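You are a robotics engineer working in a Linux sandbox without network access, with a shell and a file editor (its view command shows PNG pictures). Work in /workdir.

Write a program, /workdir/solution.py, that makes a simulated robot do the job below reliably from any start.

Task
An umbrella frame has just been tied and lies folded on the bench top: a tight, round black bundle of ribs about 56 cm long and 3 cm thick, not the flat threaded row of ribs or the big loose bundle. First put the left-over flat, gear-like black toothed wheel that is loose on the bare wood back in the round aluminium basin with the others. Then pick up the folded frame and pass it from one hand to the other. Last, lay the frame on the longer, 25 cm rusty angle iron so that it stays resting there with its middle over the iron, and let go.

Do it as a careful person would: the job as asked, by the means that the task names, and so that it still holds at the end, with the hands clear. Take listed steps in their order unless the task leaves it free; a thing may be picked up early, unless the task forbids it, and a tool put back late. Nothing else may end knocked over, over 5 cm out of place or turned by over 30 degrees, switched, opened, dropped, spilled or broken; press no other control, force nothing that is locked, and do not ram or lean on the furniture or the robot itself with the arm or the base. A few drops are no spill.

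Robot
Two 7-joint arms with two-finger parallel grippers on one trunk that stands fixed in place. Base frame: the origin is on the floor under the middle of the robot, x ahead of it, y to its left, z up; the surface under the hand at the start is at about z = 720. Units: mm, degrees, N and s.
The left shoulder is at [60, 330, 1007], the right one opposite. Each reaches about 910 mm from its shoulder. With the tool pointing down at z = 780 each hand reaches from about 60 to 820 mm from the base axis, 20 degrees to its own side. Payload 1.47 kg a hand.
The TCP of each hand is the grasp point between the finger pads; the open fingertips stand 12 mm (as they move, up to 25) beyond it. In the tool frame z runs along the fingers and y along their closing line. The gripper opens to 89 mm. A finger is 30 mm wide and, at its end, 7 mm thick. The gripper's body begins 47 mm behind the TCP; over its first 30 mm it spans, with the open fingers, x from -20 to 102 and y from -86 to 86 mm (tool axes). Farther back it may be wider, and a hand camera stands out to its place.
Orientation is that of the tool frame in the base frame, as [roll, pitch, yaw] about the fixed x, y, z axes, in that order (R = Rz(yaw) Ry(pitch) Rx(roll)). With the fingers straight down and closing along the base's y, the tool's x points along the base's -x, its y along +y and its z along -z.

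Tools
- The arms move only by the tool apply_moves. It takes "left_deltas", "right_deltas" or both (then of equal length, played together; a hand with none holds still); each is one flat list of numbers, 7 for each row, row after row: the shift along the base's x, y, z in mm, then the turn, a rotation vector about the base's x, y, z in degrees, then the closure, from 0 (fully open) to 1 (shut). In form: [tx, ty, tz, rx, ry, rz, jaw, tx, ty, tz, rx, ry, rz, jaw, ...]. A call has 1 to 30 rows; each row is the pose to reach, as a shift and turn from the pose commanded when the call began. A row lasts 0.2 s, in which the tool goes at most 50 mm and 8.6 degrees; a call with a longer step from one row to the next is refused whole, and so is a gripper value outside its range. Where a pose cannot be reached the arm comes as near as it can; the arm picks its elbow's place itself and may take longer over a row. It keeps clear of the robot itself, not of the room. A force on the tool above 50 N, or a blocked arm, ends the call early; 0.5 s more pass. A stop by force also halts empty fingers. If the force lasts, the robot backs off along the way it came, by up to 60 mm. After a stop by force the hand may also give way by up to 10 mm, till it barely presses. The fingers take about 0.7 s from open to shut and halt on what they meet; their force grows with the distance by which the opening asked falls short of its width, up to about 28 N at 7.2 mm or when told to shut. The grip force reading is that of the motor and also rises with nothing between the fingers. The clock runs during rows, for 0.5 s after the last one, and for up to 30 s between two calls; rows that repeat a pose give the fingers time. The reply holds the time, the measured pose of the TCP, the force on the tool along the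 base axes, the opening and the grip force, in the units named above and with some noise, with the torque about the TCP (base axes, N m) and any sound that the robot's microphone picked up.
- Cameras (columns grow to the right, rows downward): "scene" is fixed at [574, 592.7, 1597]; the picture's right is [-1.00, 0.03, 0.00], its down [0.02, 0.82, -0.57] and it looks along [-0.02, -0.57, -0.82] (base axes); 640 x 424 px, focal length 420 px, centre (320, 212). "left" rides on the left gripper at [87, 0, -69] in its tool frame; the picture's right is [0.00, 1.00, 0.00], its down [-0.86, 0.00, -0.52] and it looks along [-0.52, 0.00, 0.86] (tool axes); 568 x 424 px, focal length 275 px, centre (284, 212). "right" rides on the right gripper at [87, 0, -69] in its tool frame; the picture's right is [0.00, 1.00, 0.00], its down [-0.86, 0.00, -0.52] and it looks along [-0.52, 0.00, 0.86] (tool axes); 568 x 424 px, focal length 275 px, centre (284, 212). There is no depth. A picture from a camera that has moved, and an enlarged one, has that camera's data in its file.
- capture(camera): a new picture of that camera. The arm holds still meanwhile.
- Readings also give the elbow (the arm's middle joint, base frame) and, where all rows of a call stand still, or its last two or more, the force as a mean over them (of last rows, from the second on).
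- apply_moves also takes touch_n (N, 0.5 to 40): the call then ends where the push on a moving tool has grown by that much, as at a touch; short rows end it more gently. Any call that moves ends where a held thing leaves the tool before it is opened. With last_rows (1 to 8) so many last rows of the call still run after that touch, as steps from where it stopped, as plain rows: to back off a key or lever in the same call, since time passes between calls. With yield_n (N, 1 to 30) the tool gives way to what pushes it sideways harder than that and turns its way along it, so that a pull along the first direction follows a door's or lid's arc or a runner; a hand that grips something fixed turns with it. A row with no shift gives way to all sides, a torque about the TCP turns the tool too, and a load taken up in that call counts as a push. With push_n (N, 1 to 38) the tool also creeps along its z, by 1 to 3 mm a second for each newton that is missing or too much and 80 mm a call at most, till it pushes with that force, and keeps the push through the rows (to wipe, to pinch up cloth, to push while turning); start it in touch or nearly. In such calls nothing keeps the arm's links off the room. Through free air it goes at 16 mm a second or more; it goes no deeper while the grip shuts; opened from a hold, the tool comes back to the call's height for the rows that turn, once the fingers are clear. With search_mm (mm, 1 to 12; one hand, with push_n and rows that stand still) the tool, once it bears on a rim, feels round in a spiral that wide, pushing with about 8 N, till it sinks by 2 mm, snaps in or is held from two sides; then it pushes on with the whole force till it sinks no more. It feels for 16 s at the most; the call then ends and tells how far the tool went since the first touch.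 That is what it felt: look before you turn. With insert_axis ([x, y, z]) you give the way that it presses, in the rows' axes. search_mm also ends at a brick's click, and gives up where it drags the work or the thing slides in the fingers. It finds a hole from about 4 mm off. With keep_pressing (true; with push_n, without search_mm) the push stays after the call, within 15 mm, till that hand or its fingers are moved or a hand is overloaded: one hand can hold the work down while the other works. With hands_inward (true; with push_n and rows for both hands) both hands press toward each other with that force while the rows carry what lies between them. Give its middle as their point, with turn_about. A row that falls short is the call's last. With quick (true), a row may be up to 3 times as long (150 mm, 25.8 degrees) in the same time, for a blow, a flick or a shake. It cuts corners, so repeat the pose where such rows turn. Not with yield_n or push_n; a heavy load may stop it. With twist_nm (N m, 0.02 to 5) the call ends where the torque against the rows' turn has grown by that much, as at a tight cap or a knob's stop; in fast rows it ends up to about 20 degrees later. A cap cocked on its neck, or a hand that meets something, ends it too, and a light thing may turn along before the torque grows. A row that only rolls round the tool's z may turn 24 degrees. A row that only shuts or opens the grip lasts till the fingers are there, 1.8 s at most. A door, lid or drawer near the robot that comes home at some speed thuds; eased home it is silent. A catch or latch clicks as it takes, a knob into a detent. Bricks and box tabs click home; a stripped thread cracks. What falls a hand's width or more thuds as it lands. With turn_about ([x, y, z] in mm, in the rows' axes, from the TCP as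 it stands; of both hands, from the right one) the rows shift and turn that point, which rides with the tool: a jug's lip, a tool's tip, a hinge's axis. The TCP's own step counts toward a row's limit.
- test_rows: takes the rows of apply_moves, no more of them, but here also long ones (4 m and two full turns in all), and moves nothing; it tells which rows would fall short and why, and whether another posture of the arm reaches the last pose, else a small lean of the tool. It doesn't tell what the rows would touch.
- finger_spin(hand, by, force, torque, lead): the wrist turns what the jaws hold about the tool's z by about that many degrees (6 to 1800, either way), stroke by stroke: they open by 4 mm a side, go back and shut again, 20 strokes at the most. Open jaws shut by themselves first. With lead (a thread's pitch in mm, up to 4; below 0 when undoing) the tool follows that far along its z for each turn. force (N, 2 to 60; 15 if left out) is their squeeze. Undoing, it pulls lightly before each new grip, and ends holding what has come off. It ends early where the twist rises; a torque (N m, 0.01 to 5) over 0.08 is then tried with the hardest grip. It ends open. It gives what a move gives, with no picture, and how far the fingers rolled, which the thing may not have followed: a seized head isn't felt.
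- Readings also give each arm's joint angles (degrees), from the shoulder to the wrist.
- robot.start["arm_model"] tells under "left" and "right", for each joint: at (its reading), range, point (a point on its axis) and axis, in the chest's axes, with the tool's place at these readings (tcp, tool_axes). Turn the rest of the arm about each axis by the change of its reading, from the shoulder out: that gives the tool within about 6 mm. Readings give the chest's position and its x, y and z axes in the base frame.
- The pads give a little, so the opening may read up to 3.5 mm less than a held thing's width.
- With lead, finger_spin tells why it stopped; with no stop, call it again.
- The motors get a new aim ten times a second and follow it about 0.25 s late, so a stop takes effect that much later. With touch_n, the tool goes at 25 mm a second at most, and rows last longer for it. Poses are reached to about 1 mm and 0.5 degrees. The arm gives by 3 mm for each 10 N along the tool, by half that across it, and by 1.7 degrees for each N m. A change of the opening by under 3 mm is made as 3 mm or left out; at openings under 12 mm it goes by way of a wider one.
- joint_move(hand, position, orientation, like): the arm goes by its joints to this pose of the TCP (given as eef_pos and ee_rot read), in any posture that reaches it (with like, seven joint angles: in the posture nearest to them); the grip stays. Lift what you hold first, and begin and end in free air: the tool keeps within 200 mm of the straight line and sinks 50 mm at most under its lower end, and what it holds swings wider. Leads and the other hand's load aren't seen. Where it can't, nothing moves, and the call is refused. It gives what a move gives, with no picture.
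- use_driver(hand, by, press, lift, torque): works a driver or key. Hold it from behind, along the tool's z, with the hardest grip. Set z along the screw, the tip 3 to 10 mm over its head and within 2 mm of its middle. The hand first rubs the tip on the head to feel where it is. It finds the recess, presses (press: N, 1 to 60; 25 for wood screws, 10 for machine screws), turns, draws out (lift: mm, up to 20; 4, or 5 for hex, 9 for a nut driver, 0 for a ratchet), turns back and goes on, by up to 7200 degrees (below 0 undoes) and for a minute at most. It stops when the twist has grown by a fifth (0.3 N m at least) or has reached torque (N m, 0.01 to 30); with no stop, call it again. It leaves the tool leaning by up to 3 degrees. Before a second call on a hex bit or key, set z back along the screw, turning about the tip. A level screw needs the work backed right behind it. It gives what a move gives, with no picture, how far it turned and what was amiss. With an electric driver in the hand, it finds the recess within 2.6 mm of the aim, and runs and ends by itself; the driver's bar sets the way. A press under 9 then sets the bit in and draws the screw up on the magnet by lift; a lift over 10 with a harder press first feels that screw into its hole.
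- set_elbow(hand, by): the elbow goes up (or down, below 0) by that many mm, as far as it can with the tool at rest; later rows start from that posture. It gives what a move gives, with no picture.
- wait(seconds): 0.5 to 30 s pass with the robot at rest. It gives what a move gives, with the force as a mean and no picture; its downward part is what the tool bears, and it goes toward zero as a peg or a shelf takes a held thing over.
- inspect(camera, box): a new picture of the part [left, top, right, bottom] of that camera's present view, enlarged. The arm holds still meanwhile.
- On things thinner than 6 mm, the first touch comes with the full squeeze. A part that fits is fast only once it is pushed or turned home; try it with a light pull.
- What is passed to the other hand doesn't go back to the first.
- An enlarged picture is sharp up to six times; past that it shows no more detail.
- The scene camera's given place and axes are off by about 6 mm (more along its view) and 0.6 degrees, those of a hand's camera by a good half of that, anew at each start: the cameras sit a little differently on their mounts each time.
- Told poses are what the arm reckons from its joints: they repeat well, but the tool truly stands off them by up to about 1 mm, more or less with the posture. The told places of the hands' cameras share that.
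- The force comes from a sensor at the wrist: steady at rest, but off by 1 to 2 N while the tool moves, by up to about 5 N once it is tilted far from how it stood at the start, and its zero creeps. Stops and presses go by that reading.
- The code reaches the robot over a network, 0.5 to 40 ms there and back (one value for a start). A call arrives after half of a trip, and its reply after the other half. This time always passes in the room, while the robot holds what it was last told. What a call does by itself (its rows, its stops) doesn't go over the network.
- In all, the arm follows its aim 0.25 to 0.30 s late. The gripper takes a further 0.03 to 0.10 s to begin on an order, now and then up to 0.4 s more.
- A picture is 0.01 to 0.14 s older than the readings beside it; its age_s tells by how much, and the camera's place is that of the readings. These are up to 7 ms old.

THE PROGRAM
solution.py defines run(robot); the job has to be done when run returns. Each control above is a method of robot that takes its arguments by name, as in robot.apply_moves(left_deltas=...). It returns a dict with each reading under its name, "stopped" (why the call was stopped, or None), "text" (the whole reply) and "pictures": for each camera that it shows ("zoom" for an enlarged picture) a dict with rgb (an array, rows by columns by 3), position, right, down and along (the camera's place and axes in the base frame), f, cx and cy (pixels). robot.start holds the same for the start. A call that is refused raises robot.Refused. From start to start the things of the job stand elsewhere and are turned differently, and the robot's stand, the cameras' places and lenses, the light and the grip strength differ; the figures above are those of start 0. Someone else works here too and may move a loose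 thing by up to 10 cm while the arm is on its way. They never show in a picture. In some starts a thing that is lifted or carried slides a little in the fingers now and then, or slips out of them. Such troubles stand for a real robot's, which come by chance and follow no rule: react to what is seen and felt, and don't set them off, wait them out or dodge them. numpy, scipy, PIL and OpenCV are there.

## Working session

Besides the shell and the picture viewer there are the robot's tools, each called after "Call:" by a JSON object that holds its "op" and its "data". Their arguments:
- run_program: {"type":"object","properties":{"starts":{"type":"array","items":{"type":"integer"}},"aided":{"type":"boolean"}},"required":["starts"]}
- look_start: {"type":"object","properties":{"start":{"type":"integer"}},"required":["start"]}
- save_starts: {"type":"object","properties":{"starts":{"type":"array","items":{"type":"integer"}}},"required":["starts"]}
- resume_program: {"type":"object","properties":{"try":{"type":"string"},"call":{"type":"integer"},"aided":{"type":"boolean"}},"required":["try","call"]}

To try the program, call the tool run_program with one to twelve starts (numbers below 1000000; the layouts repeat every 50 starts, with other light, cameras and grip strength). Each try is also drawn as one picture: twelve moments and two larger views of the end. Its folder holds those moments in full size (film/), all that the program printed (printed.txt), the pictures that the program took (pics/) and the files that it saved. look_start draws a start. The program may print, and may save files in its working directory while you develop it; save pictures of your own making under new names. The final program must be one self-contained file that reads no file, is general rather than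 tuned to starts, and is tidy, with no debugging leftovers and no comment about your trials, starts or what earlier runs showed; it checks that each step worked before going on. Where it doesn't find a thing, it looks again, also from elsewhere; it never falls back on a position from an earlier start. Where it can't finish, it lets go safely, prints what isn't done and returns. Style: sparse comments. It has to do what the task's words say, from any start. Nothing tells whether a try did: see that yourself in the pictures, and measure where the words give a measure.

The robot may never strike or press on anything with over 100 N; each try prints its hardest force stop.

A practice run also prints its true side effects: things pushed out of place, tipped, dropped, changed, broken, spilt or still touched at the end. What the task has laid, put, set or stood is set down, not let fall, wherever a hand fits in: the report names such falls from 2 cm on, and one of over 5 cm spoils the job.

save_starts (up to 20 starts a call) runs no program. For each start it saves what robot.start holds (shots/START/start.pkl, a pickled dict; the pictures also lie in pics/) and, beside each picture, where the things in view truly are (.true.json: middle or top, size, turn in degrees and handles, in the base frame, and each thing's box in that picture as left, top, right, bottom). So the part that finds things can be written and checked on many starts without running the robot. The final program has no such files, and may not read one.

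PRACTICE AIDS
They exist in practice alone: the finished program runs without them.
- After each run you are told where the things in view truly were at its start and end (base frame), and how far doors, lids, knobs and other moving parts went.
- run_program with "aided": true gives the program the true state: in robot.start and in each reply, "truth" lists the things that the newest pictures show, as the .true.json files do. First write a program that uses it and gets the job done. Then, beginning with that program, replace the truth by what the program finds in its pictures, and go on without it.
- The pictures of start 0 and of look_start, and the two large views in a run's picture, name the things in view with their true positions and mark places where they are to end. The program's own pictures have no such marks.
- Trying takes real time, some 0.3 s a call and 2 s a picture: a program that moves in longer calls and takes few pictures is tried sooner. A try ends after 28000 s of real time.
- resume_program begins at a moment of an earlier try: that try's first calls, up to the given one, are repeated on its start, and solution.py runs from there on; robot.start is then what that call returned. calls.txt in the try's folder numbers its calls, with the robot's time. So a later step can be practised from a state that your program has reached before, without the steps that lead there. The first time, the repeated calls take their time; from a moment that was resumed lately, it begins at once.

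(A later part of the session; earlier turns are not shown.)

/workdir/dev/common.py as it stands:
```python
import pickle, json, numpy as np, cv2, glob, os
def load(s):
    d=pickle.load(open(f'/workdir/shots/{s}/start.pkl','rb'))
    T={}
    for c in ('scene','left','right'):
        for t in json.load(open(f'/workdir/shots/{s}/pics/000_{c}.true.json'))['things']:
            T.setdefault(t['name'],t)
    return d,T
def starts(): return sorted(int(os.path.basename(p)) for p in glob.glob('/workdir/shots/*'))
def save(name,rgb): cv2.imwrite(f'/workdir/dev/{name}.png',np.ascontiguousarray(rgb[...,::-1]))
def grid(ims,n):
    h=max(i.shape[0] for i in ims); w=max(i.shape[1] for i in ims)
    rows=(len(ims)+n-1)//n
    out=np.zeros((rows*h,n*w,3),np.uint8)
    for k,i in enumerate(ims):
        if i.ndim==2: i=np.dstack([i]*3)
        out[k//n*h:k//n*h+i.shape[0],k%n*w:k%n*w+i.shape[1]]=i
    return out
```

View /workdir/dev/g1.png

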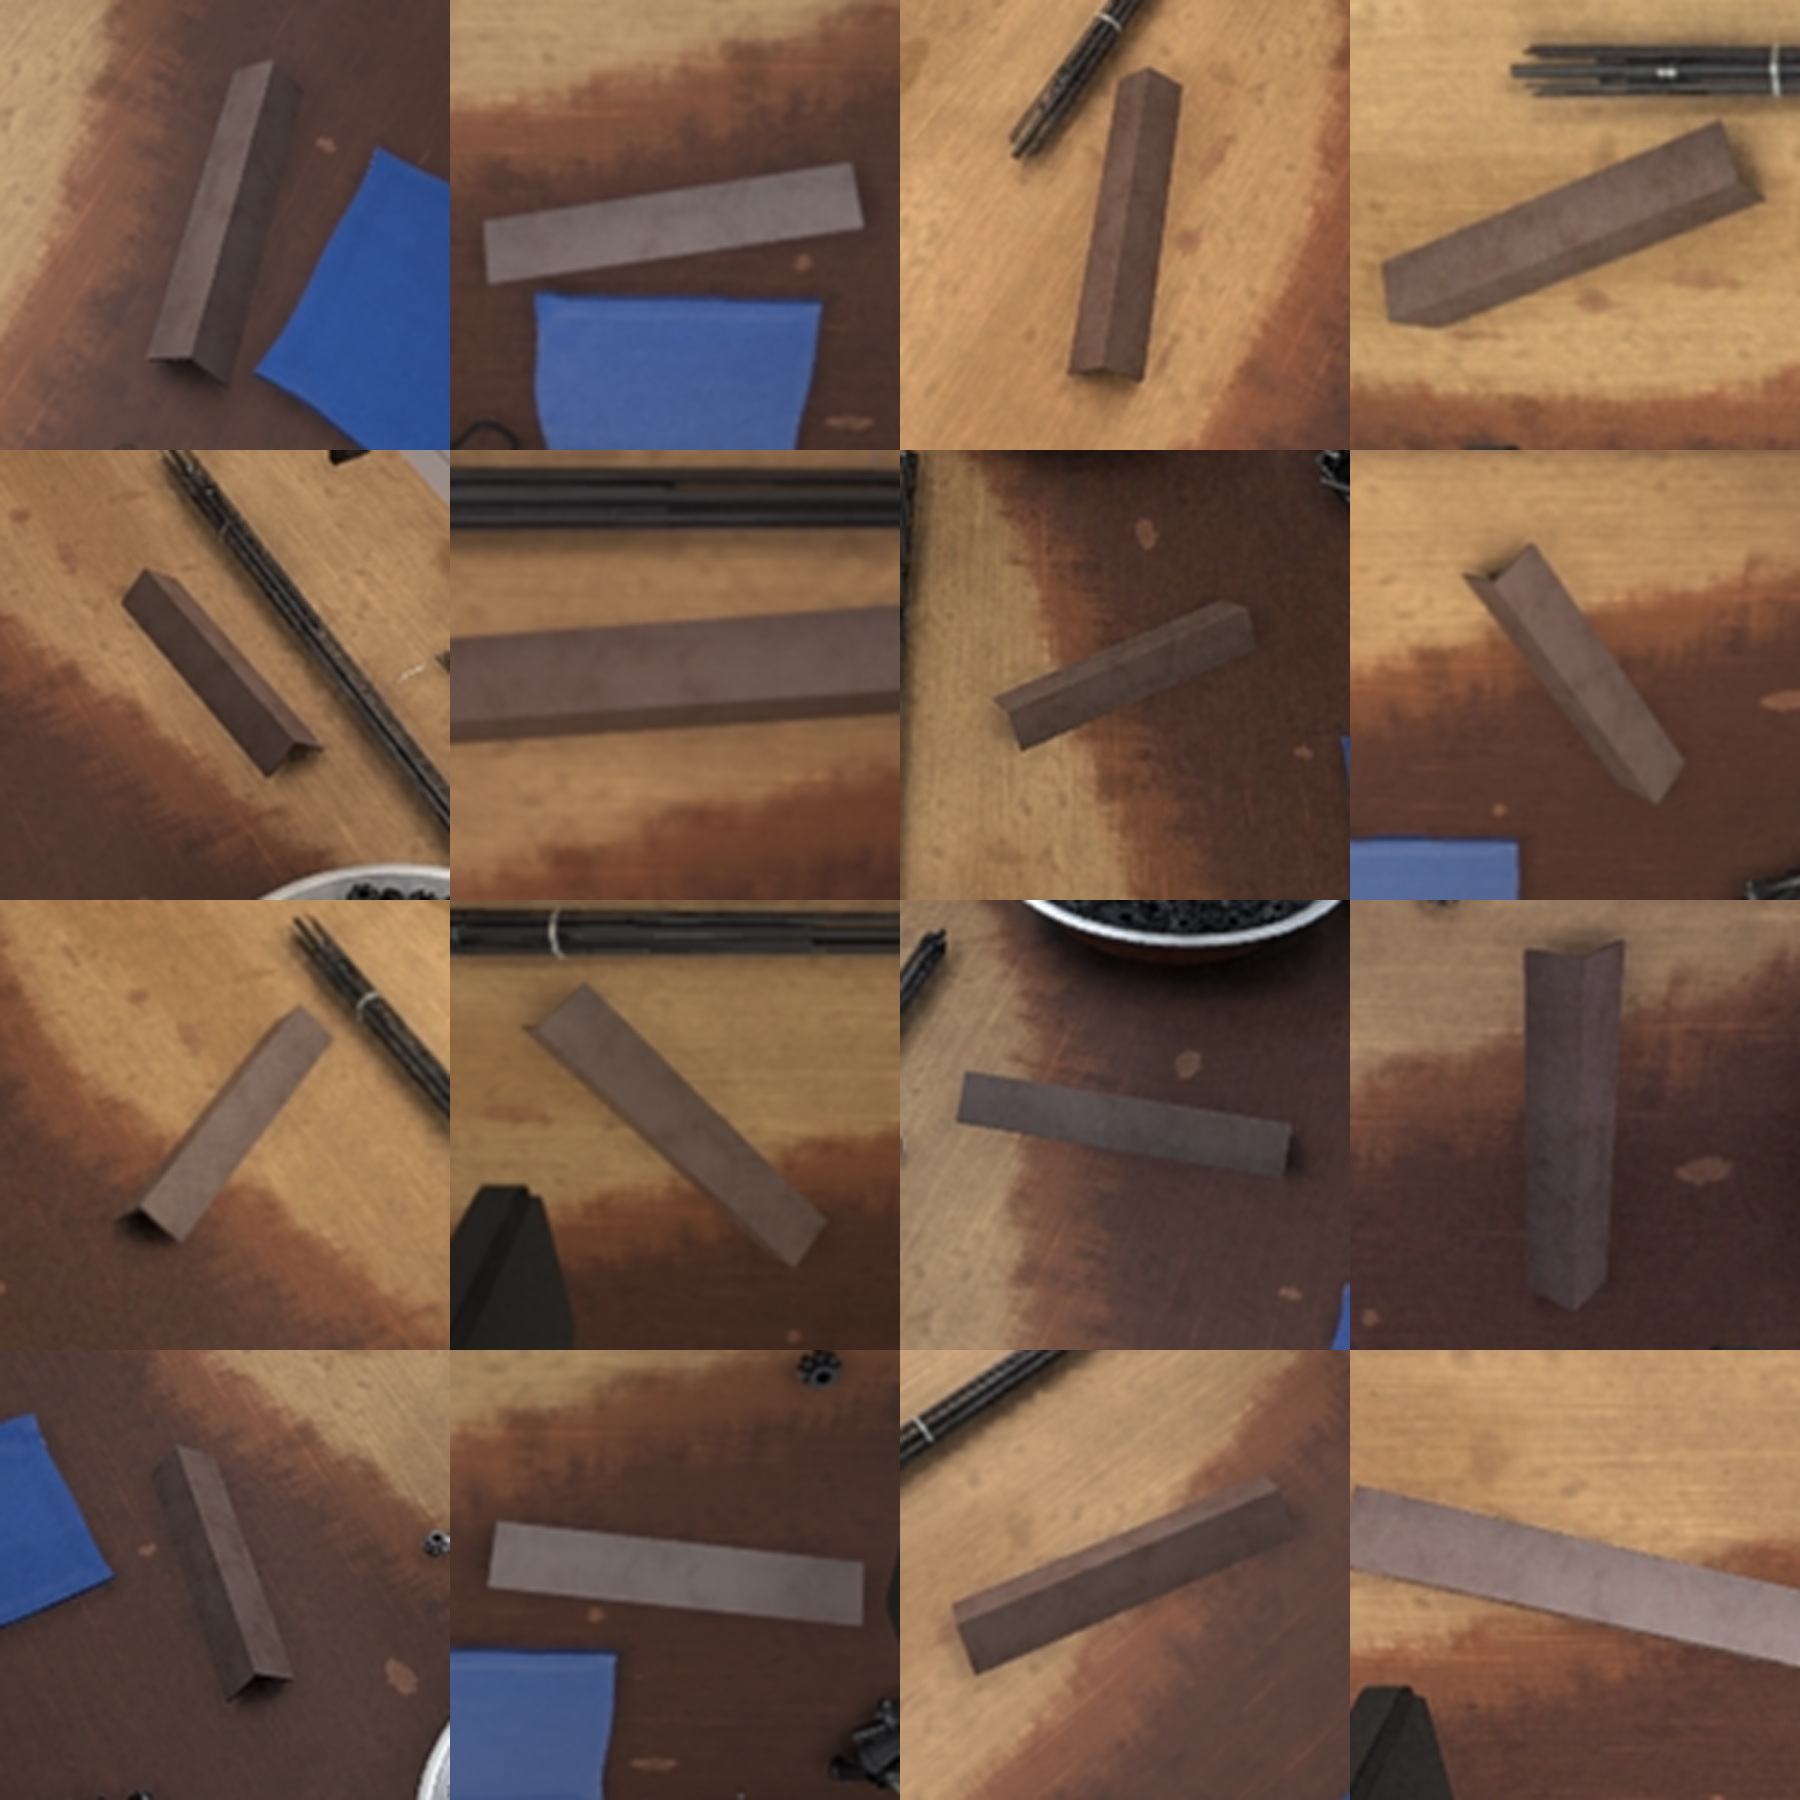

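View /workdir/dev/g2.png

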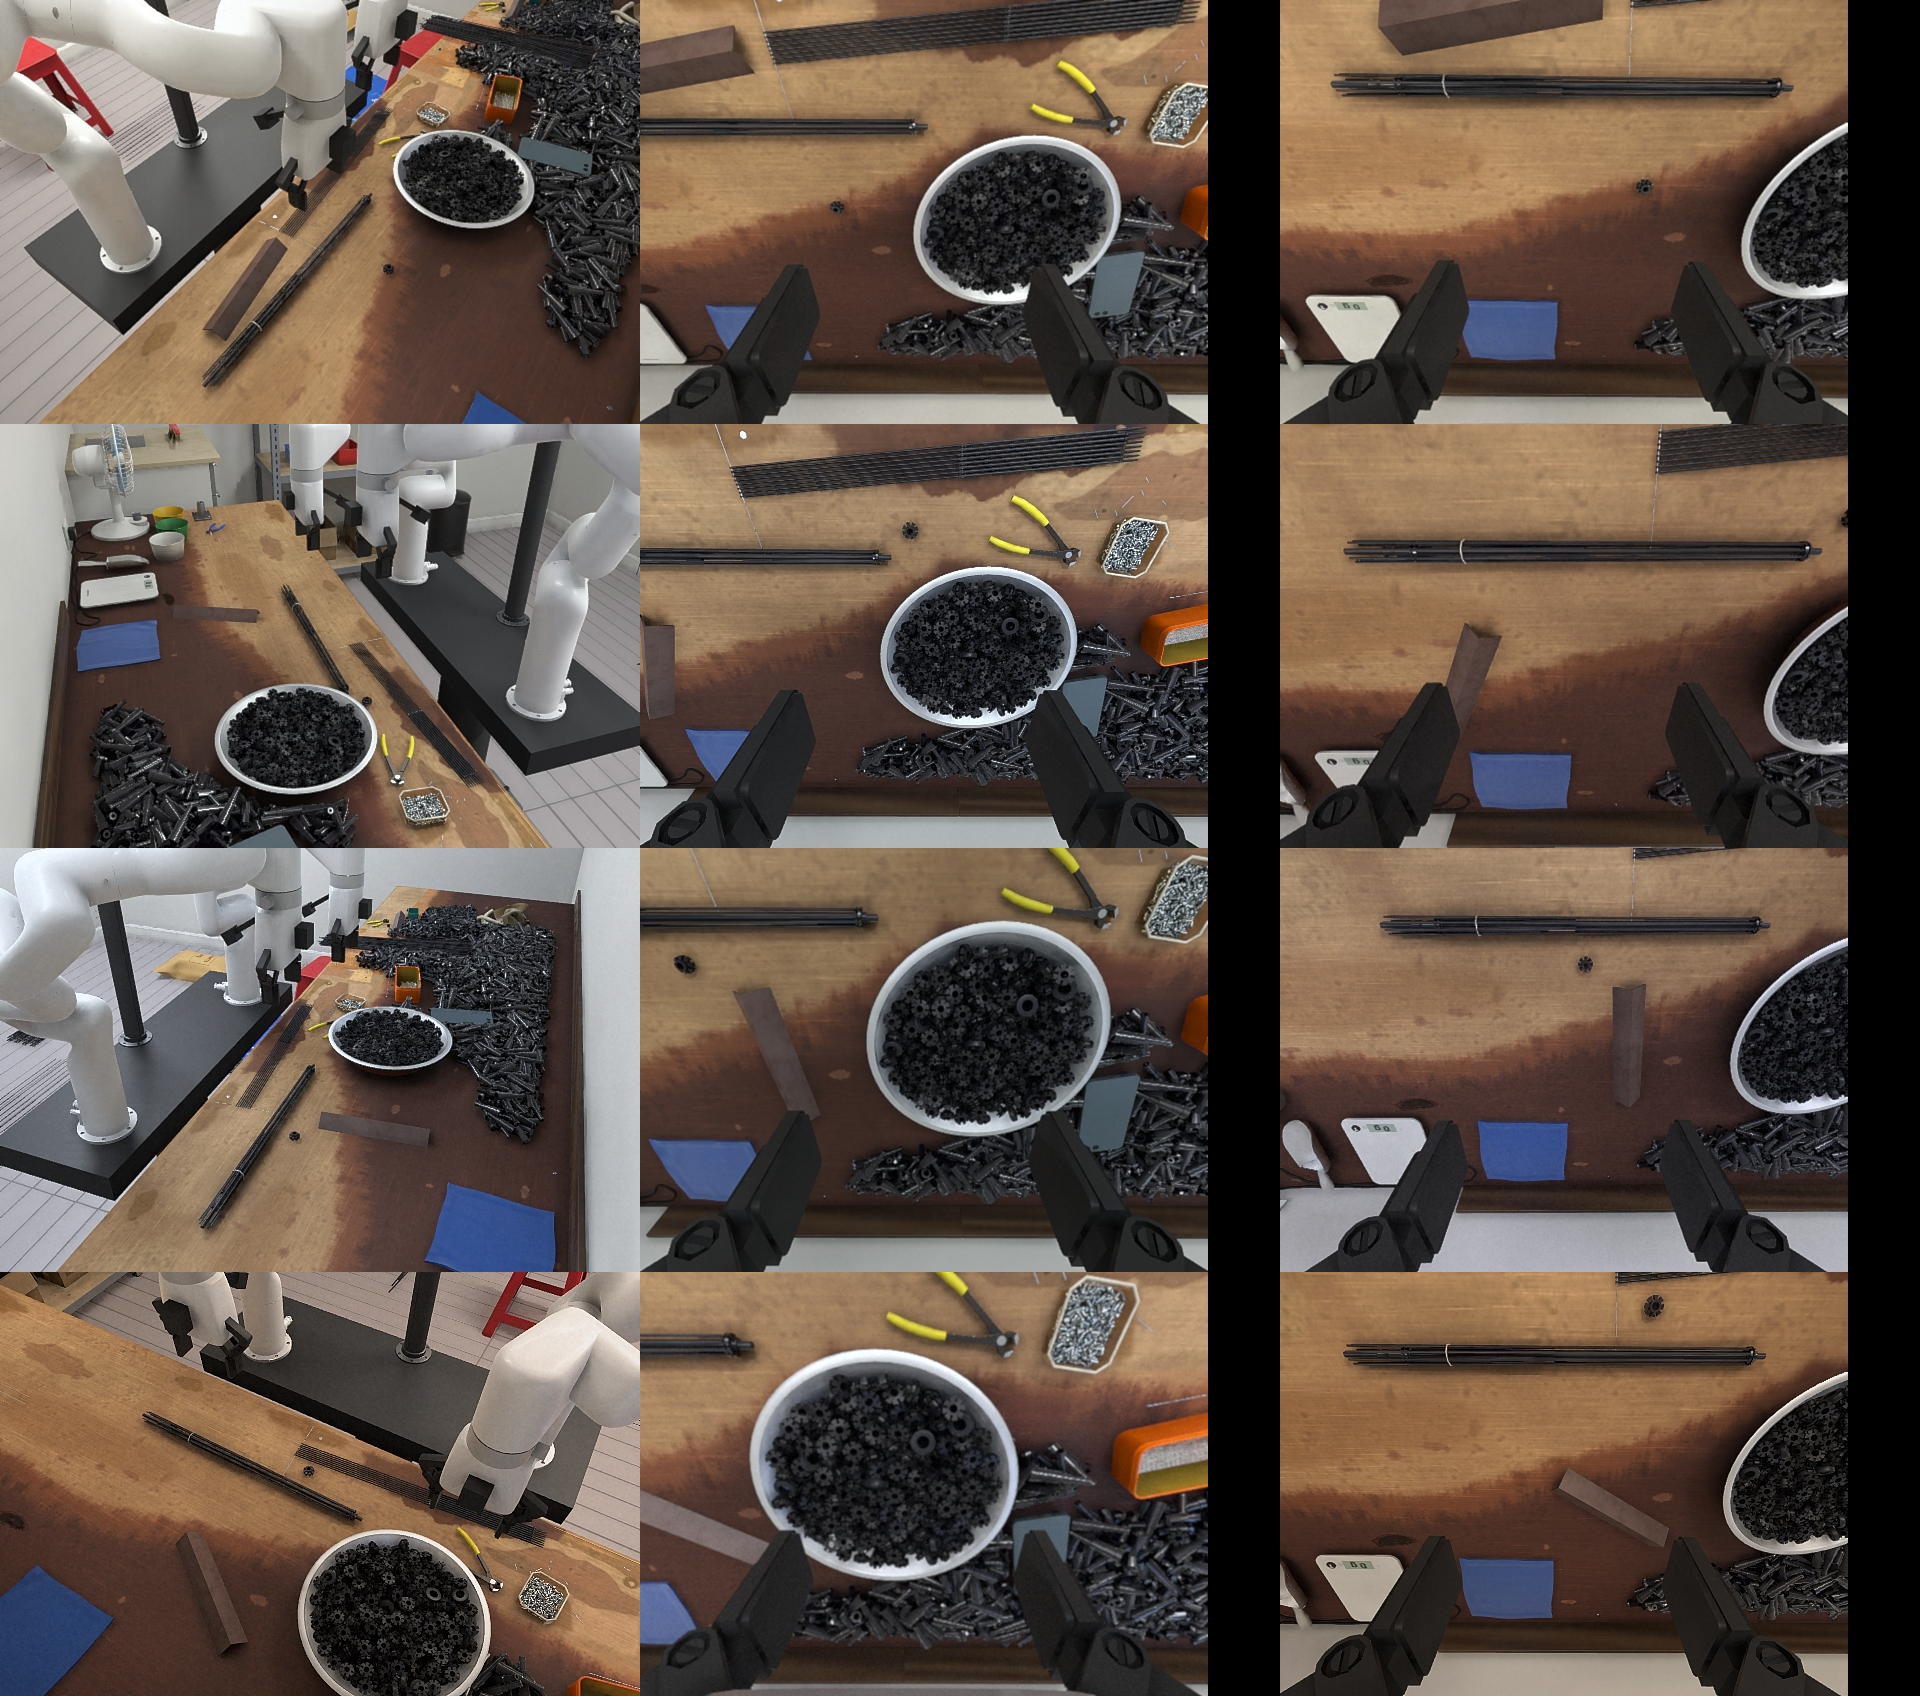

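```bash
cd /workdir; cat > solution.py <<'E'
import numpy as np
def run(robot):
    print([m for m in dir(robot) if not m.startswith('_')])
    print(robot.start.get('truth')[:4])
    r=robot.inspect(camera='scene',box=[330,0,540,180])
    print(r['text'], {k:{a:(b if a!='rgb' else b.shape) for a,b in p.items()} for k,p in r['pictures'].items()})
    r=robot.inspect(camera='right',box=[90,120,300,280])
    print(r['text'], {k:{a:(b if a!='rgb' else b.shape) for a,b in p.items()} for k,p in r['pictures'].items()})
    r=robot.inspect(camera='right',box=[400,130,506,210])
    r=robot.inspect(camera='right',box=[0,0,568,424])
    print(r['text'], {k:{a:(b if a!='rgb' else b.shape) for a,b in p.items()} for k,p in r['pictures'].items()})
    r=robot.apply_moves(right_deltas=[0,0,-10,0,0,0,0.7]*5)
    print(r['text'], list(r), list(r['pictures']))
    r=robot.test_rows(right_deltas=[400,0,-280,0,0,0,0])
    print(r)
    r=robot.test_rows(right_deltas=[0,0,0,0,0,90,0])
    print(r)
    r=robot.wait(seconds=0.5)
    print(r['text'])
    r=robot.capture(camera='right')
    print(r['text'],list(r))
E
```

```text
(no output)
```

Call:
{"op": "run_program", "data": {"starts": [0], "aided": true}}

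```text
start 0: the program ran to its end; ended at 3 s after 9 calls; force stops 0; side effects: none; picture: runs/003_start0/film.png
truly, at the start (base frame, mm): fallen notch middle [771.0, -120.0, 726.0], turned -131.0 degrees; aluminium basin middle [650.0, 248.0, 750.0], turned -90.0 degrees; folded umbrella frame middle [490.0, -170.0, 733.0], turned -90.0 degrees; angle iron rest middle [675.0, -266.0, 734.0], turned 137.0 degrees; threaded umbrella rib middle [372.0, 171.0, 722.0], turned 95.0 degrees; threaded umbrella rib middle [368.0, 170.0, 722.0], turned 95.0 degrees; threaded umbrella rib middle [377.0, 171.0, 722.0], turned 95.0 degrees; threaded umbrella rib middle [363.0, 170.0, 722.0], turned 95.0 degrees; threaded umbrella rib middle [382.0, 171.0, 722.0], turned 95.0 degrees; threaded umbrella rib middle [358.0, 169.0, 722.0], turned 95.0 degrees; threaded umbrella rib middle [387.0, 172.0, 722.0], turned 95.0 degrees; threaded umbrella rib middle [353.0, 169.0, 722.0], turned 95.0 degrees; stretcher middle [360.0, 314.0, 724.0], turned to -0.0 degrees (shut 0.0, open 165.0); stretcher middle [355.0, 314.0, 724.0], turned to -0.0 degrees (shut 0.0, open 165.0); stretcher middle [365.0, 315.0, 724.0], turned to -0.0 degrees (shut 0.0, open 165.0); stretcher middle [350.0, 313.0, 724.0], turned to -0.0 degrees (shut 0.0, open 165.0)
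truly, at the end (base frame, mm): fallen notch middle [771.0, -120.0, 726.0], turned -131.0 degrees; aluminium basin middle [650.0, 248.0, 750.0], turned -90.0 degrees; folded umbrella frame middle [490.0, -170.0, 733.0], turned -90.0 degrees; angle iron rest middle [675.0, -266.0, 734.0], turned 137.0 degrees; threaded umbrella rib middle [372.0, 171.0, 722.0], turned 95.0 degrees; threaded umbrella rib middle [368.0, 170.0, 722.0], turned 95.0 degrees; threaded umbrella rib middle [377.0, 171.0, 722.0], turned 95.0 degrees; threaded umbrella rib middle [363.0, 170.0, 722.0], turned 95.0 degrees; threaded umbrella rib middle [382.0, 171.0, 722.0], turned 95.0 degrees; threaded umbrella rib middle [358.0, 169.0, 722.0], turned 95.0 degrees; threaded umbrella rib middle [387.0, 172.0, 722.0], turned 95.0 degrees; threaded umbrella rib middle [353.0, 169.0, 722.0], turned 95.0 degrees; stretcher middle [360.0, 314.0, 724.0], turned to -0.0 degrees (shut 0.0, open 165.0); stretcher middle [355.0, 314.0, 724.0], turned to -0.0 degrees (shut 0.0, open 165.0); stretcher middle [365.0, 315.0, 724.0], turned to -0.0 degrees (shut 0.0, open 165.0); stretcher middle [350.0, 313.0, 724.0], turned to -0.0 degrees (shut 0.0, open 165.0)
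truly, parts that move: stretcher turns from 0 (shut) to 165 (open) degrees: -0 at the start, -0 to -0 on the way, -0 at the end; stretcher turns from 0 (shut) to 165 (open) degrees: -0 at the start, -0 to -0 on the way, -0 at the end; stretcher turns from 0 (shut) to 165 (open) degrees: -0 at the start, -0 to -0 on the way, -0 at the end; stretcher turns from 0 (shut) to 165 (open) degrees: -0 at the start, -0 to -0 on the way, -0 at the end
.0], 'yaw': 95.0, 'tilt': 90, 'foot_top_z': [719.0, 724.0]}, {'name': 'threaded umbrella rib', 'centre': [377.0, 171.0, 722.0], 'size': [537.0, 4.0, 3.0], 'yaw': 95.0, 'tilt': 90, 'foot_top_z': [719.0, 724.0]}, {'name': 'threaded umbrella rib', 'centre': [363.0, 170.0, 722.0], 'size': [537.0, 4.0, 3.0], 'yaw': 95.0, 'tilt': 90, 'foot_top_z': [719.0, 724.0]}, {'name': 'threaded umbrella rib', 'centre': [382.0, 171.0, 722.0], 'size': [537.0, 4.0, 3.0], 'yaw': 95.0, 'tilt': 90, 'foot_top_z': [719.0, 724.0]}, {'name': 'threaded umbrella rib', 'centre': [358.0, 169.0, 722.0], 'size': [537.0, 4.0, 3.0], 'yaw': 95.0, 'tilt': 90, 'foot_top_z': [719.0, 724.0]}, {'name': 'threaded umbrella rib', 'centre': [387.0, 172.0, 722.0], 'size': [537.0, 4.0, 3.0], 'yaw': 95.0, 'tilt': 90, 'foot_top_z': [719.0, 724.0]}, {'name': 'threaded umbrella rib', 'centre': [353.0, 169.0, 722.0], 'size': [537.0, 4.0, 3.0], 'yaw': 95.0, 'tilt': 90, 'foot_top_z': [719.0, 724.0]}, {'name': 'stretcher', 'centre': [360.0, 314.0, 724.0], 'moves': 'turns', 'axis': [1.0, 0.08, 0.0], 'pivot': [369.0, 209.0, 724.0], 'now': -0.0, 'shut_open': [0.0, 165.0]}, {'name': 'stretcher', 'centre': [355.0, 314.0, 724.0], 'moves': 'turns', 'axis': [1.0, 0.08, 0.0], 'pivot': [364.0, 209.0, 724.0], 'now': -0.0, 'shut_open': [0.0, 165.0]}, {'name': 'stretcher', 'centre': [365.0, 315.0, 724.0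], 'moves': 'turns', 'axis': [1.0, 0.08, 0.0], 'pivot': [374.0, 209.0, 724.0], 'now': -0.0, 'shut_open': [0.0, 165.0]}, {'name': 'stretcher', 'centre': [350.0, 313.0, 724.0], 'moves': 'turns', 'axis': [1.0, 0.08, 0.0], 'pivot': [359.0, 208.0, 724.0], 'now': -0.0, 'shut_open': [0.0, 165.0]}], 'pictures': {}}
clock: 2.7
left_eef_pos: [377.8, 104.3, 1091.4]
left_ee_rot: [179.9, 0.0, -179.9]
left_wrist_force: [0.0, 0.1, 0.0]
left_mean force: [-0.03, 0.01, -0.01]
left_wrist_torque: [-0.01, 0.01, 0.0]
left_grip_width: 88.9
left_gripper_force: 0.1
left_joint angles: [43.5, -17.1, -6.8, 113.9, -2.1, 83.1, -142.6]
left_elbow: [37.8, 360.0, 1302.2]
right_eef_pos: [421.7, -191.1, 1034.3]
right_ee_rot: [-180.0, 0.0, 179.9]
right_wrist_force: [-0.4, 0.0, 0.3]
right_mean force: [-0.35, 0.01, 0.23]
right_wrist_torque: [-0.01, -0.05, 0.0]
right_grip_width: 26.8
right_gripper_force: 0.0
right_joint angles: [82.0, -29.9, -49.2, 122.8, -22.7, 78.7, -138.4]
right_elbow: [83.1, -451.1, 1278.1]
chest position: [0.1, 0.2, 1007.0]
chest axes: [[1.0, 0.0, 0.0], [0.0, 1.0, 0.0], [0.0, 0.0, 1.0]]
taken ['stopped', 'text', 'taken', 'truth', 'pictures']
```

```bash
cd /workdir/runs/003_start0; ls . pics film; cat calls.txt; cut -c1-700 printed.txt | grep -v -E '^(left|right|chest)' | head -40
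```

```text
.:
calls.txt
film
film.png
pics
printed.txt
solution.py

film:
00_0s.png
01_0s.png
02_0s.png
03_0s.png
04_0s.png
05_0s.png
06_3s.png
07_3s.png
08_3s.png
09_3s.png
10_3s.png
11_3s.png

pics:
000_left.json
000_left.png
000_right.json
000_right.png
000_scene.json
000_scene.png
001_zoom.json
001_zoom.png
002_zoom.json
002_zoom.png
003_zoom.json
003_zoom.png
004_zoom.json
004_zoom.png
009_right.json
009_right.png
1 0.0 s inspect
2 0.1 s inspect
3 0.1 s inspect
4 0.1 s inspect
5 1.7 s apply_moves
6 1.7 s test_rows
7 1.7 s test_rows
8 2.7 s wait
9 2.8 s capture
['Refused', 'start']
[{'name': 'fallen notch', 'centre': [771.0, -120.0, 726.0], 'size': [24.0, 24.0, 13.0], 'yaw': -131.0, 'tilt': 0, 'foot_top_z': [720.0, 733.0]}, {'name': 'aluminium basin', 'centre': [650.0, 248.0, 750.0], 'size': [320.0, 320.0, 60.0], 'yaw': -90.0, 'tilt': 0, 'foot_top_z': [720.0, 780.0]}, {'name': 'folded umbrella frame', 'centre': [490.0, -170.0, 733.0], 'size': [560.0, 26.0, 26.0], 'yaw': -90.0, 'tilt': 0, 'foot_top_z': [720.0, 746.0]}, {'name': 'angle iron rest', 'centre': [675.0, -266.0, 734.0], 'size': [241.0, 56.0, 28.0], 'yaw': 137.0, 'tilt': 0, 'foot_top_z': [720.0, 748.0]}]
2.36 times; it has an f, cx and cy of its own {'zoom': {'position': array([ 574. ,  592.7, 1597. ]), 'right': array([-0.9996,  0.0273,  0.    ]), 'down': array([ 0.0223,  0.8189, -0.5735]), 'along': array([-0.0156, -0.5733, -0.8192]), 'f': 988.1, 'cx': 49.1, 'cy': 499.4, 'age_s': 0.083, 'rgb': (424, 640, 3)}}
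2.65 times; it has an f, cx and cy of its own {'zoom': {'position': array([ 335.3, -191.2, 1114. ]), 'right': array([0.0042, 1.    , 0.0012]), 'down': array([ 0.8546, -0.0041,  0.5193]), 'along': array([ 0.5193, -0.0012, -0.8546]), 'f': 729.8, 'cx': 519.9, 'cy': 243.8, 'age_s': 0.039, 'rgb': (424, 568, 3)}}
1.00 times; it has an f, cx and cy of its own {'zoom': {'position': array([ 335.3, -191.1, 1114.1]), 'right': array([0.0042, 1.    , 0.0012]), 'down': array([ 0.8546, -0.0041,  0.5194]), 'along': array([ 0.5194, -0.0012, -0.8546]), 'f': 275.4, 'cx': 284.0, 'cy': 212.0, 'age_s': 0.032, 'rgb': (424, 568, 3)}}
clock: 1.7
{'stopped': None, 'text': 'right hand would fall short: row 1 (row 1: the arm is stretched; short by 62.0 mm and 0.0 degrees; no clear posture reaches the last pose from here; it does with the tool turned by [0.0, -30.0, 0.0] degrees about the base axes)', 'right hand would fall short': 'row 1 (row 1: the arm is stretched; short by 62.0 mm and 0.0 degrees; no clear posture reaches the last pose from here; it does with the tool turned by [0.0, -30.0, 0.0] degrees about the base axes)', 'truth': [{'name': 'fallen notch', 'centre': [771.0, -120.0, 726.0], 'size': [24.0, 24.0, 13.0], 'yaw': -131.0, 'tilt': 0, 'foot_top_z': [720.0, 733.0]}, {'name': 'aluminium basin', 'centre': [650.0, 248.0, 750
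{'stopped': None, 'text': "right hand would fall short: row 1 (row 1: the arm would meet the robot's body; short by 0.0 mm and 4.0 degrees; another posture of the arm reaches the last pose)", 'right hand would fall short': "row 1 (row 1: the arm would meet the robot's body; short by 0.0 mm and 4.0 degrees; another posture of the arm reaches the last pose)", 'truth': [{'name': 'fallen notch', 'centre': [771.0, -120.0, 726.0], 'size': [24.0, 24.0, 13.0], 'yaw': -131.0, 'tilt': 0, 'foot_top_z': [720.0, 733.0]}, {'name': 'aluminium basin', 'centre': [650.0, 248.0, 750.0], 'size': [320.0, 320.0, 60.0], 'yaw': -90.0, 'tilt': 0, 'foot_top_z': [720.0, 780.0]}, {'name': 'folded umbrella frame', 'cent
clock: 2.7
taken ['stopped', 'text', 'taken', 'truth', 'pictures']
```

```bash
cd /workdir/dev; cat >> common.py <<'E'
def rd(p): return cv2.imread(p)[...,::-1]
def cam(p):
    c=json.load(open(p[:-4]+'.json'))
    for k in ('position','right','down','along'): c[k]=np.array(c[k])
    c['rgb']=np.ascontiguousarray(rd(p)); return c
E
python3 -c "
from common import *
save('g1',grid([rd(f'../runs/003_start0/pics/{n}.png') for n in ('001_zoom','002_zoom','003_zoom','009_right')],2))
"; sed -n '/^clock: 1.7/,/^chest axes/p' ../runs/003_start0/printed.txt | cut -c1-600 | tail -4
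```

```text
right_elbow: [83.1, -451.1, 1278.1]
right joints allow a turn about the tool's z of: [330.0, -80.0]
chest position: [0.1, 0.2, 1007.0]
chest axes: [[1.0, 0.0, 0.0], [0.0, 1.0, 0.0], [0.0, 0.0, 1.0]] ['stopped', 'text', 'clock', 'left_eef_pos', 'left_ee_rot', 'left_wrist_force', 'left_mean force', 'left_wrist_torque', 'left_grip_width', 'left_gripper_force', 'left_joint angles', 'left_elbow', 'right_eef_pos', 'right_ee_rot', 'right_wrist_force', 'right_mean force', 'right_wrist_torque', 'right_grip_width', 'right_gripper_force', 'right_joint angles', 'right_elbow', "right joints allow a turn about the tool's z of", 'chest position', 'chest axes', 'truth', 'pictures'] []
```

View /workdir/dev/g1.png

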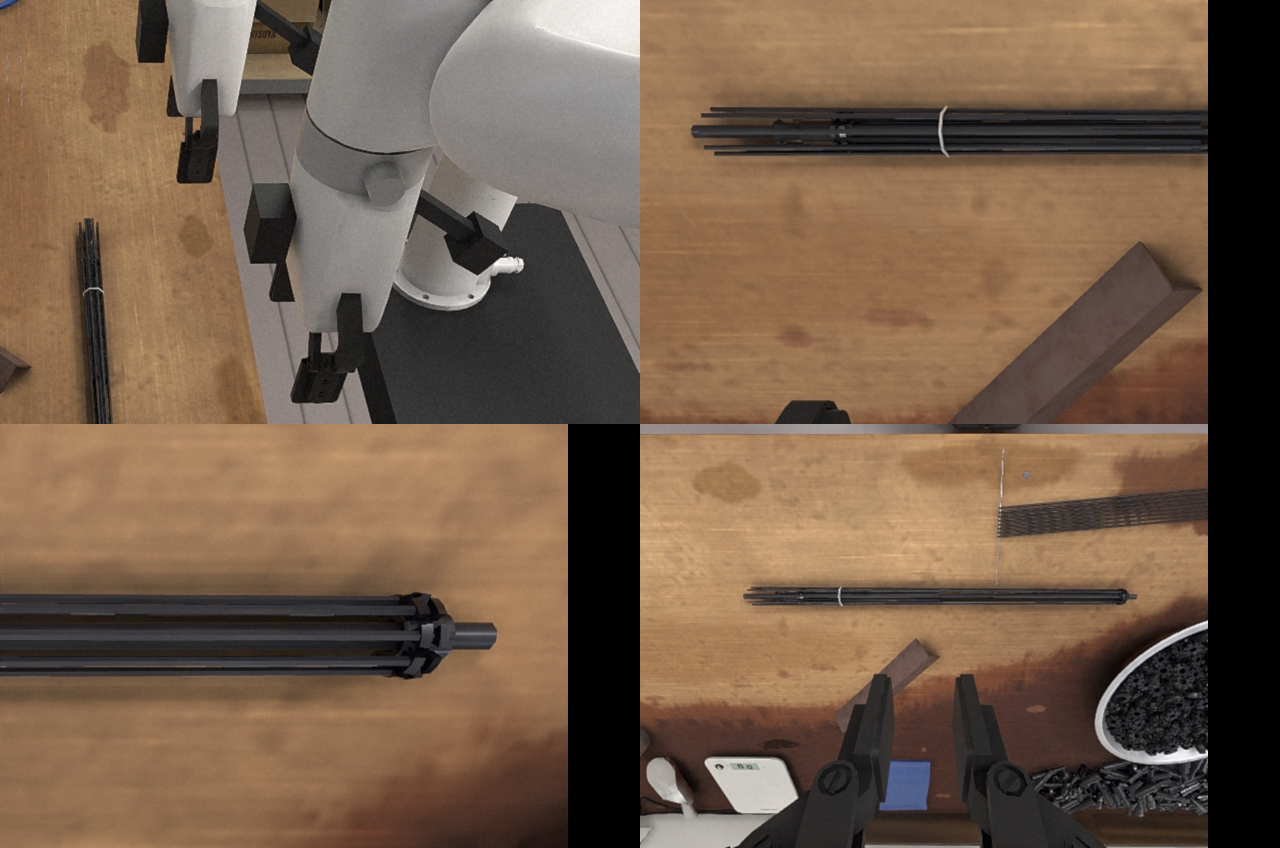

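View /workdir/runs/003_start0/film.png

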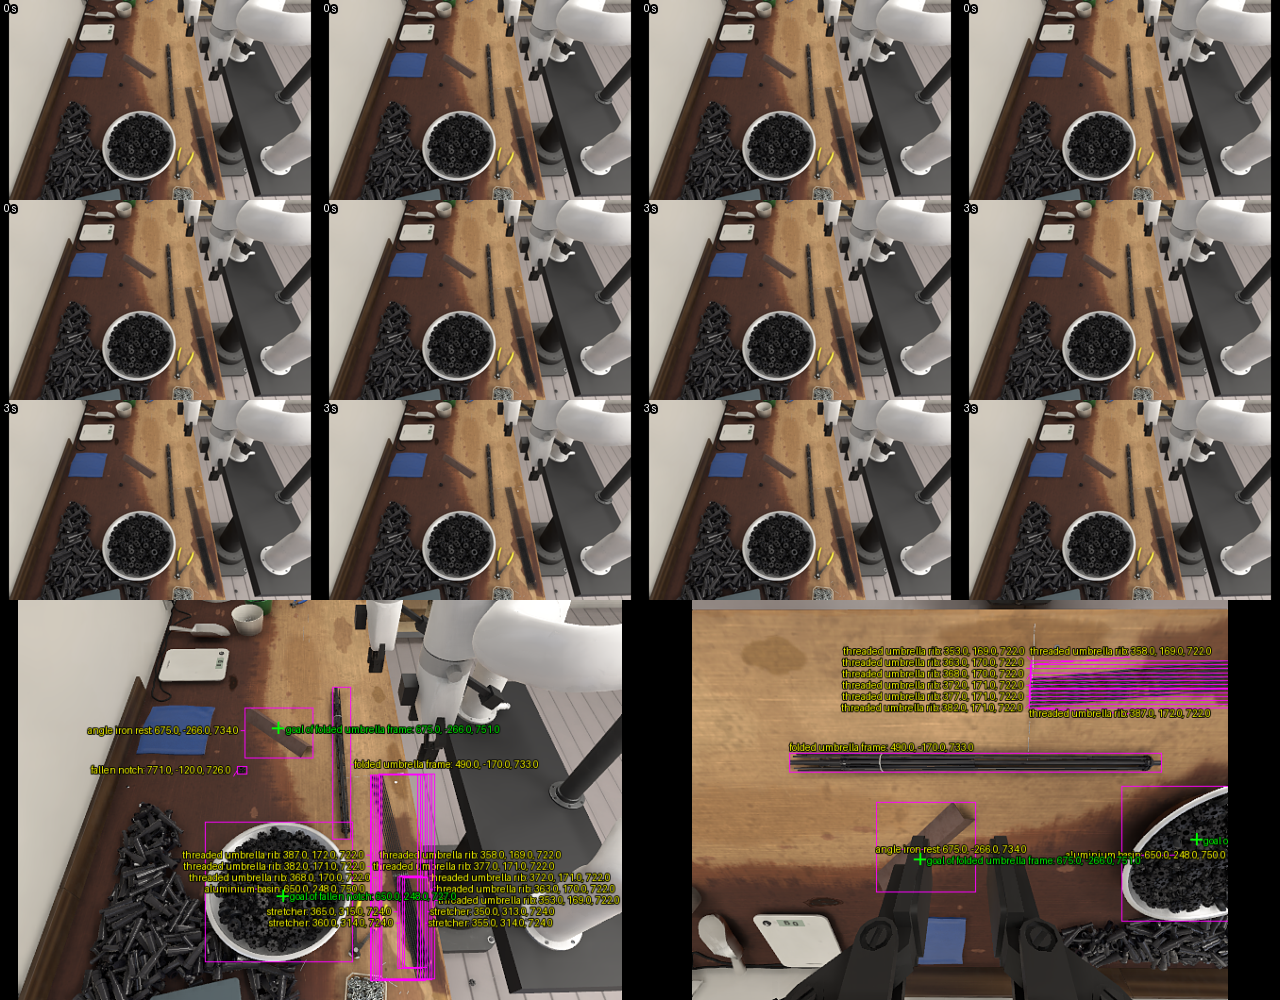

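```bash
cd /workdir; cat > dev/explib.py <<'E'
import numpy as np
from scipy.spatial.transform import Rotation as Rot
def tool(yaw,lean=(0,0,0)):
    return Rot.from_rotvec(np.asarray(lean,float),degrees=True).as_matrix()@Rot.from_euler('xyz',[180,0,yaw],degrees=True).as_matrix()
class B:
    def __init__(s,robot):
        s.r=robot; s.st=dict(robot.start); s.jaw={'left':0,'right':0}
    def up(s,r): s.st.update(r); return r
    def pose(s,h): return np.array(s.st[h+'_eef_pos']),Rot.from_euler('xyz',s.st[h+'_ee_rot'],degrees=True).as_matrix()
    def move(s,h,p=None,R=None,w=None,v=35,**kw):
        p0,R0=s.pose(h)
        p=p0 if p is None else np.asarray(p,float); R=R0 if R is None else R
        if w is not None: s.jaw[h]=1-w/89
        rv=Rot.from_matrix(R@R0.T).as_rotvec(degrees=True); d=p-p0
        n=int(min(30,max(1,np.ceil(np.linalg.norm(d)/v),np.ceil(np.linalg.norm(rv)/7))))
        rows=[float(x) for k in range(1,n+1) for x in [*(d*k/n),*(rv*k/n),s.jaw[h]]]
        r=s.up(s.r.apply_moves(**{h+'_deltas':rows},**kw))
        e=np.linalg.norm(s.pose(h)[0]-p)
        if r['stopped'] or e>3: print('  stop',r['stopped'],round(e,1),[k for k in r if 'short' in k])
        return r
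    def grip(s,h,w):
        s.jaw[h]=1-w/89
        s.up(s.r.apply_moves(**{h+'_deltas':[0,0,0,0,0,0,s.jaw[h]]*3}))
        print('  grip',s.st[h+'_grip_width'],s.st[h+'_gripper_force'])
    def ft(s,h,tag=''):
        s.up(s.r.wait(seconds=1)); print('  ft',tag,s.st[h+'_mean force'],s.st[h+'_wrist_torque'],s.st[h+'_eef_pos'],s.st[h+'_grip_width'])
    def truth(s,name):
        t=s.r.capture(camera='scene')['truth']
        return [x for x in t if x['name']==name][0]
E
cat dev/explib.py - > solution.py <<'E'
def run(robot):
    b=B(robot); h='right'
    ir=b.truth('angle iron rest')
    b.move(h,[480,-200,950],tool(90),w=60)
    for obl,off in ((0,12),(0,-12),(25,15),(45,15),(60,15),(70,15)):
        f=b.truth('folded umbrella frame')
        c=np.array(f['centre']); y=f['yaw']%360
        y=y-180 if y>180 else y
        b.move(h,[c[0],c[1],880],tool(y),w=50)
        b.ft(h,'empty')
        b.move(h,[c[0],c[1],c[2]+15.5])
        b.grip(h,0)
        b.move(h,[c[0],c[1],860],v=20)
        b.ft(h,'held'); print(b.truth('folded umbrella frame'))
        a=ir['yaw']-90+obl
        u=np.array([np.cos(np.radians(a)),np.sin(np.radians(a)),0])
        p=np.array(ir['centre'])+u*off
        b.move(h,[p[0],p[1],860],tool(a))
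        b.move(h,[p[0],p[1],790])
        b.move(h,[p[0],p[1],755],touch_n=2,v=2)
        b.ft(h,'touch'); print(b.truth('folded umbrella frame'))
        b.grip(h,50)
        b.move(h,[p[0],p[1],900])
        print('OBL',obl,off,p,a,b.truth('folded umbrella frame'))
        robot.wait(seconds=10)
        print('LATER',b.truth('folded umbrella frame'),b.truth('angle iron rest'))
E
```

```text
(no output)
```

Call:
{"op": "run_program", "data": {"starts": [0], "aided": true}}

```text
start 0: the program ran to its end; ended at 171 s after 116 calls; force stops 0; side effects: none; picture: runs/004_start0/film.png
truly, at the start (base frame, mm): fallen notch middle [771.0, -120.0, 726.0], turned -131.0 degrees; aluminium basin middle [650.0, 248.0, 750.0], turned -90.0 degrees; folded umbrella frame middle [490.0, -170.0, 733.0], turned -90.0 degrees; angle iron rest middle [675.0, -266.0, 734.0], turned 137.0 degrees; threaded umbrella rib middle [372.0, 171.0, 722.0], turned 95.0 degrees; threaded umbrella rib middle [368.0, 170.0, 722.0], turned 95.0 degrees; threaded umbrella rib middle [377.0, 171.0, 722.0], turned 95.0 degrees; threaded umbrella rib middle [363.0, 170.0, 722.0], turned 95.0 degrees; threaded umbrella rib middle [382.0, 171.0, 722.0], turned 95.0 degrees; threaded umbrella rib middle [358.0, 169.0, 722.0], turned 95.0 degrees; threaded umbrella rib middle [387.0, 172.0, 722.0], turned 95.0 degrees; threaded umbrella rib middle [353.0, 169.0, 722.0], turned 95.0 degrees; stretcher middle [360.0, 314.0, 724.0], turned to -0.0 degrees (shut 0.0, open 165.0); stretcher middle [355.0, 314.0, 724.0], turned to -0.0 degrees (shut 0.0, open 165.0); stretcher middle [365.0, 315.0, 724.0], turned to -0.0 degrees (shut 0.0, open 165.0); stretcher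 middle [350.0, 313.0, 724.0], turned to -0.0 degrees (shut 0.0, open 165.0)
truly, at the end (base frame, mm): fallen notch middle [771.0, -120.0, 726.0], turned -131.0 degrees; aluminium basin middle [650.0, 248.0, 750.0], turned -90.0 degrees; folded umbrella frame middle [729.0, -210.0, 733.0], turned -51.0 degrees; angle iron rest middle [675.0, -266.0, 734.0], turned 137.0 degrees; microfibre cloth middle [982.0, -282.0, 723.0], its own corners [[883.0, -179.0, 725.0], [878.0, -376.0, 723.0], [1076.0, -382.0, 723.0], [1081.0, -185.0, 724.0]], 100% lying open; threaded umbrella rib middle [372.0, 171.0, 722.0], turned 95.0 degrees; threaded umbrella rib middle [368.0, 170.0, 722.0], turned 95.0 degrees; threaded umbrella rib middle [377.0, 171.0, 722.0], turned 95.0 degrees; threaded umbrella rib middle [363.0, 170.0, 722.0], turned 95.0 degrees; threaded umbrella rib middle [382.0, 171.0, 722.0], turned 95.0 degrees; threaded umbrella rib middle [358.0, 169.0, 722.0], turned 95.0 degrees; threaded umbrella rib middle [387.0, 172.0, 722.0], turned 95.0 degrees; threaded umbrella rib middle [353.0, 169.0, 722.0], turned 95.0 degrees; stretcher middle [360.0, 314.0, 724.0], turned to -0.0 degrees (shut 0.0, open 165.0); stretcher middle [355.0, 314.0, 724.0], turned to -0.0 degrees (shut 0.0, open 165.0); stretcher middle [365.0, 315.0, 724.0], turned to -0.0 degrees (shut 0.0, open 165.0)
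truly, parts that move: stretcher turns from 0 (shut) to 165 (open) degrees: -0 at the start, -0 to -0 on the way, -0 at the end; stretcher turns from 0 (shut) to 165 (open) degrees: -0 at the start, -0 to -0 on the way, -0 at the end; stretcher turns from 0 (shut) to 165 (open) degrees: -0 at the start, -0 to -0 on the way, -0 at the end; stretcher turns from 0 (shut) to 165 (open) degrees: -0 at the start, -0 to -0 on the way, -0 at the end; parts scale tare button slides from 0 (shut) to 2 (open) mm: -0 at the start, -0 to -0 on the way, -0 at the end
] [-0.04, 0.02, 0.0] [676.3, -250.8, 880.4] 49.9
  grip 26.4 27.7
  ft held [0.11, 0.13, -1.49] [-0.03, 0.05, 0.0] [675.8, -250.8, 859.1] 26.4
{'name': 'folded umbrella frame', 'centre': [676.0, -251.0, 844.0], 'size': [560.0, 26.0, 26.0], 'yaw': -87.0, 'tilt': 7, 'foot_top_z': [803.0, 884.0]}
  stop stopped in row 9 (right hand): the force on the tool changed by as much as was asked; the commanded pose now lies on the row's line, as far along as the tool got 20.9 []
  ft touch [0.43, 0.3, 0.31] [-0.03, 0.02, 0.0] [670.7, -251.9, 775.9] 26.4
{'name': 'folded umbrella frame', 'centre': [671.0, -252.0, 760.0], 'size': [560.0, 26.0, 26.0], 'yaw': -73.0, 'tilt': 7, 'foot_top_z': [722.0, 799.0]}
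  grip 49.5 0.0
OBL 60 15 [ 670.61442443 -251.65542866  734.        ] 107.0 {'name': 'folded umbrella frame', 'centre': [672.0, -252.0, 760.0], 'size': [560.0, 26.0, 26.0], 'yaw': -73.0, 'tilt': 11, 'foot_top_z': [718.0, 802.0]}
LATER {'name': 'folded umbrella frame', 'centre': [672.0, -252.0, 760.0], 'size': [560.0, 26.0, 26.0], 'yaw': -73.0, 'tilt': 11, 'foot_top_z': [718.0, 802.0]} {'name': 'angle iron rest', 'centre': [675.0, -266.0, 734.0], 'size': [241.0, 56.0, 28.0], 'yaw': 137.0, 'tilt': 0, 'foot_top_z': [720.0, 748.0]}
  ft empty [0.16, 0.06, 0.02] [-0.02, 0.06, 0.0] [672.2, -251.9, 880.1] 49.5
  grip 27.3 27.6
  ft held [0.14, -0.04, -1.24] [0.01, 0.04, 0.0] [672.4, -252.2, 860.2] 27.3
{'name': 'folded umbrella frame', 'centre': [673.0, -252.0, 845.0], 'size': [560.0, 26.0, 26.0], 'yaw': -73.0, 'tilt': 11, 'foot_top_z': [803.0, 887.0]}
  stop stopped in row 9 (right hand): the force on the tool changed by as much as was asked; the commanded pose now lies on the row's line, as far along as the tool got 20.8 []
  ft touch [0.25, 0.01, 0.23] [0.05, 0.02, -0.01] [668.4, -252.3, 775.9] 27.3
{'name': 'folded umbrella frame', 'centre': [669.0, -252.0, 760.0], 'size': [560.0, 26.0, 26.0], 'yaw': -63.0, 'tilt': 11, 'foot_top_z': [718.0, 803.0]}
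  grip 50.4 0.3
OBL 70 15 [ 668.1901425  -252.63490214  734.        ] 117.0 {'name': 'folded umbrella frame', 'centre': [729.0, -210.0, 733.0], 'size': [560.0, 26.0, 26.0], 'yaw': -51.0, 'tilt': 90, 'foot_top_z': [720.0, 746.0]}
LATER {'name': 'folded umbrella frame', 'centre': [729.0, -210.0, 733.0], 'size': [560.0, 26.0, 26.0], 'yaw': -51.0, 'tilt': 90, 'foot_top_z': [720.0, 746.0]} {'name': 'angle iron rest', 'centre': [675.0, -266.0, 734.0], 'size': [241.0, 56.0, 28.0], 'yaw': 137.0, 'tilt': 0, 'foot_top_z': [720.0, 748.0]}
```

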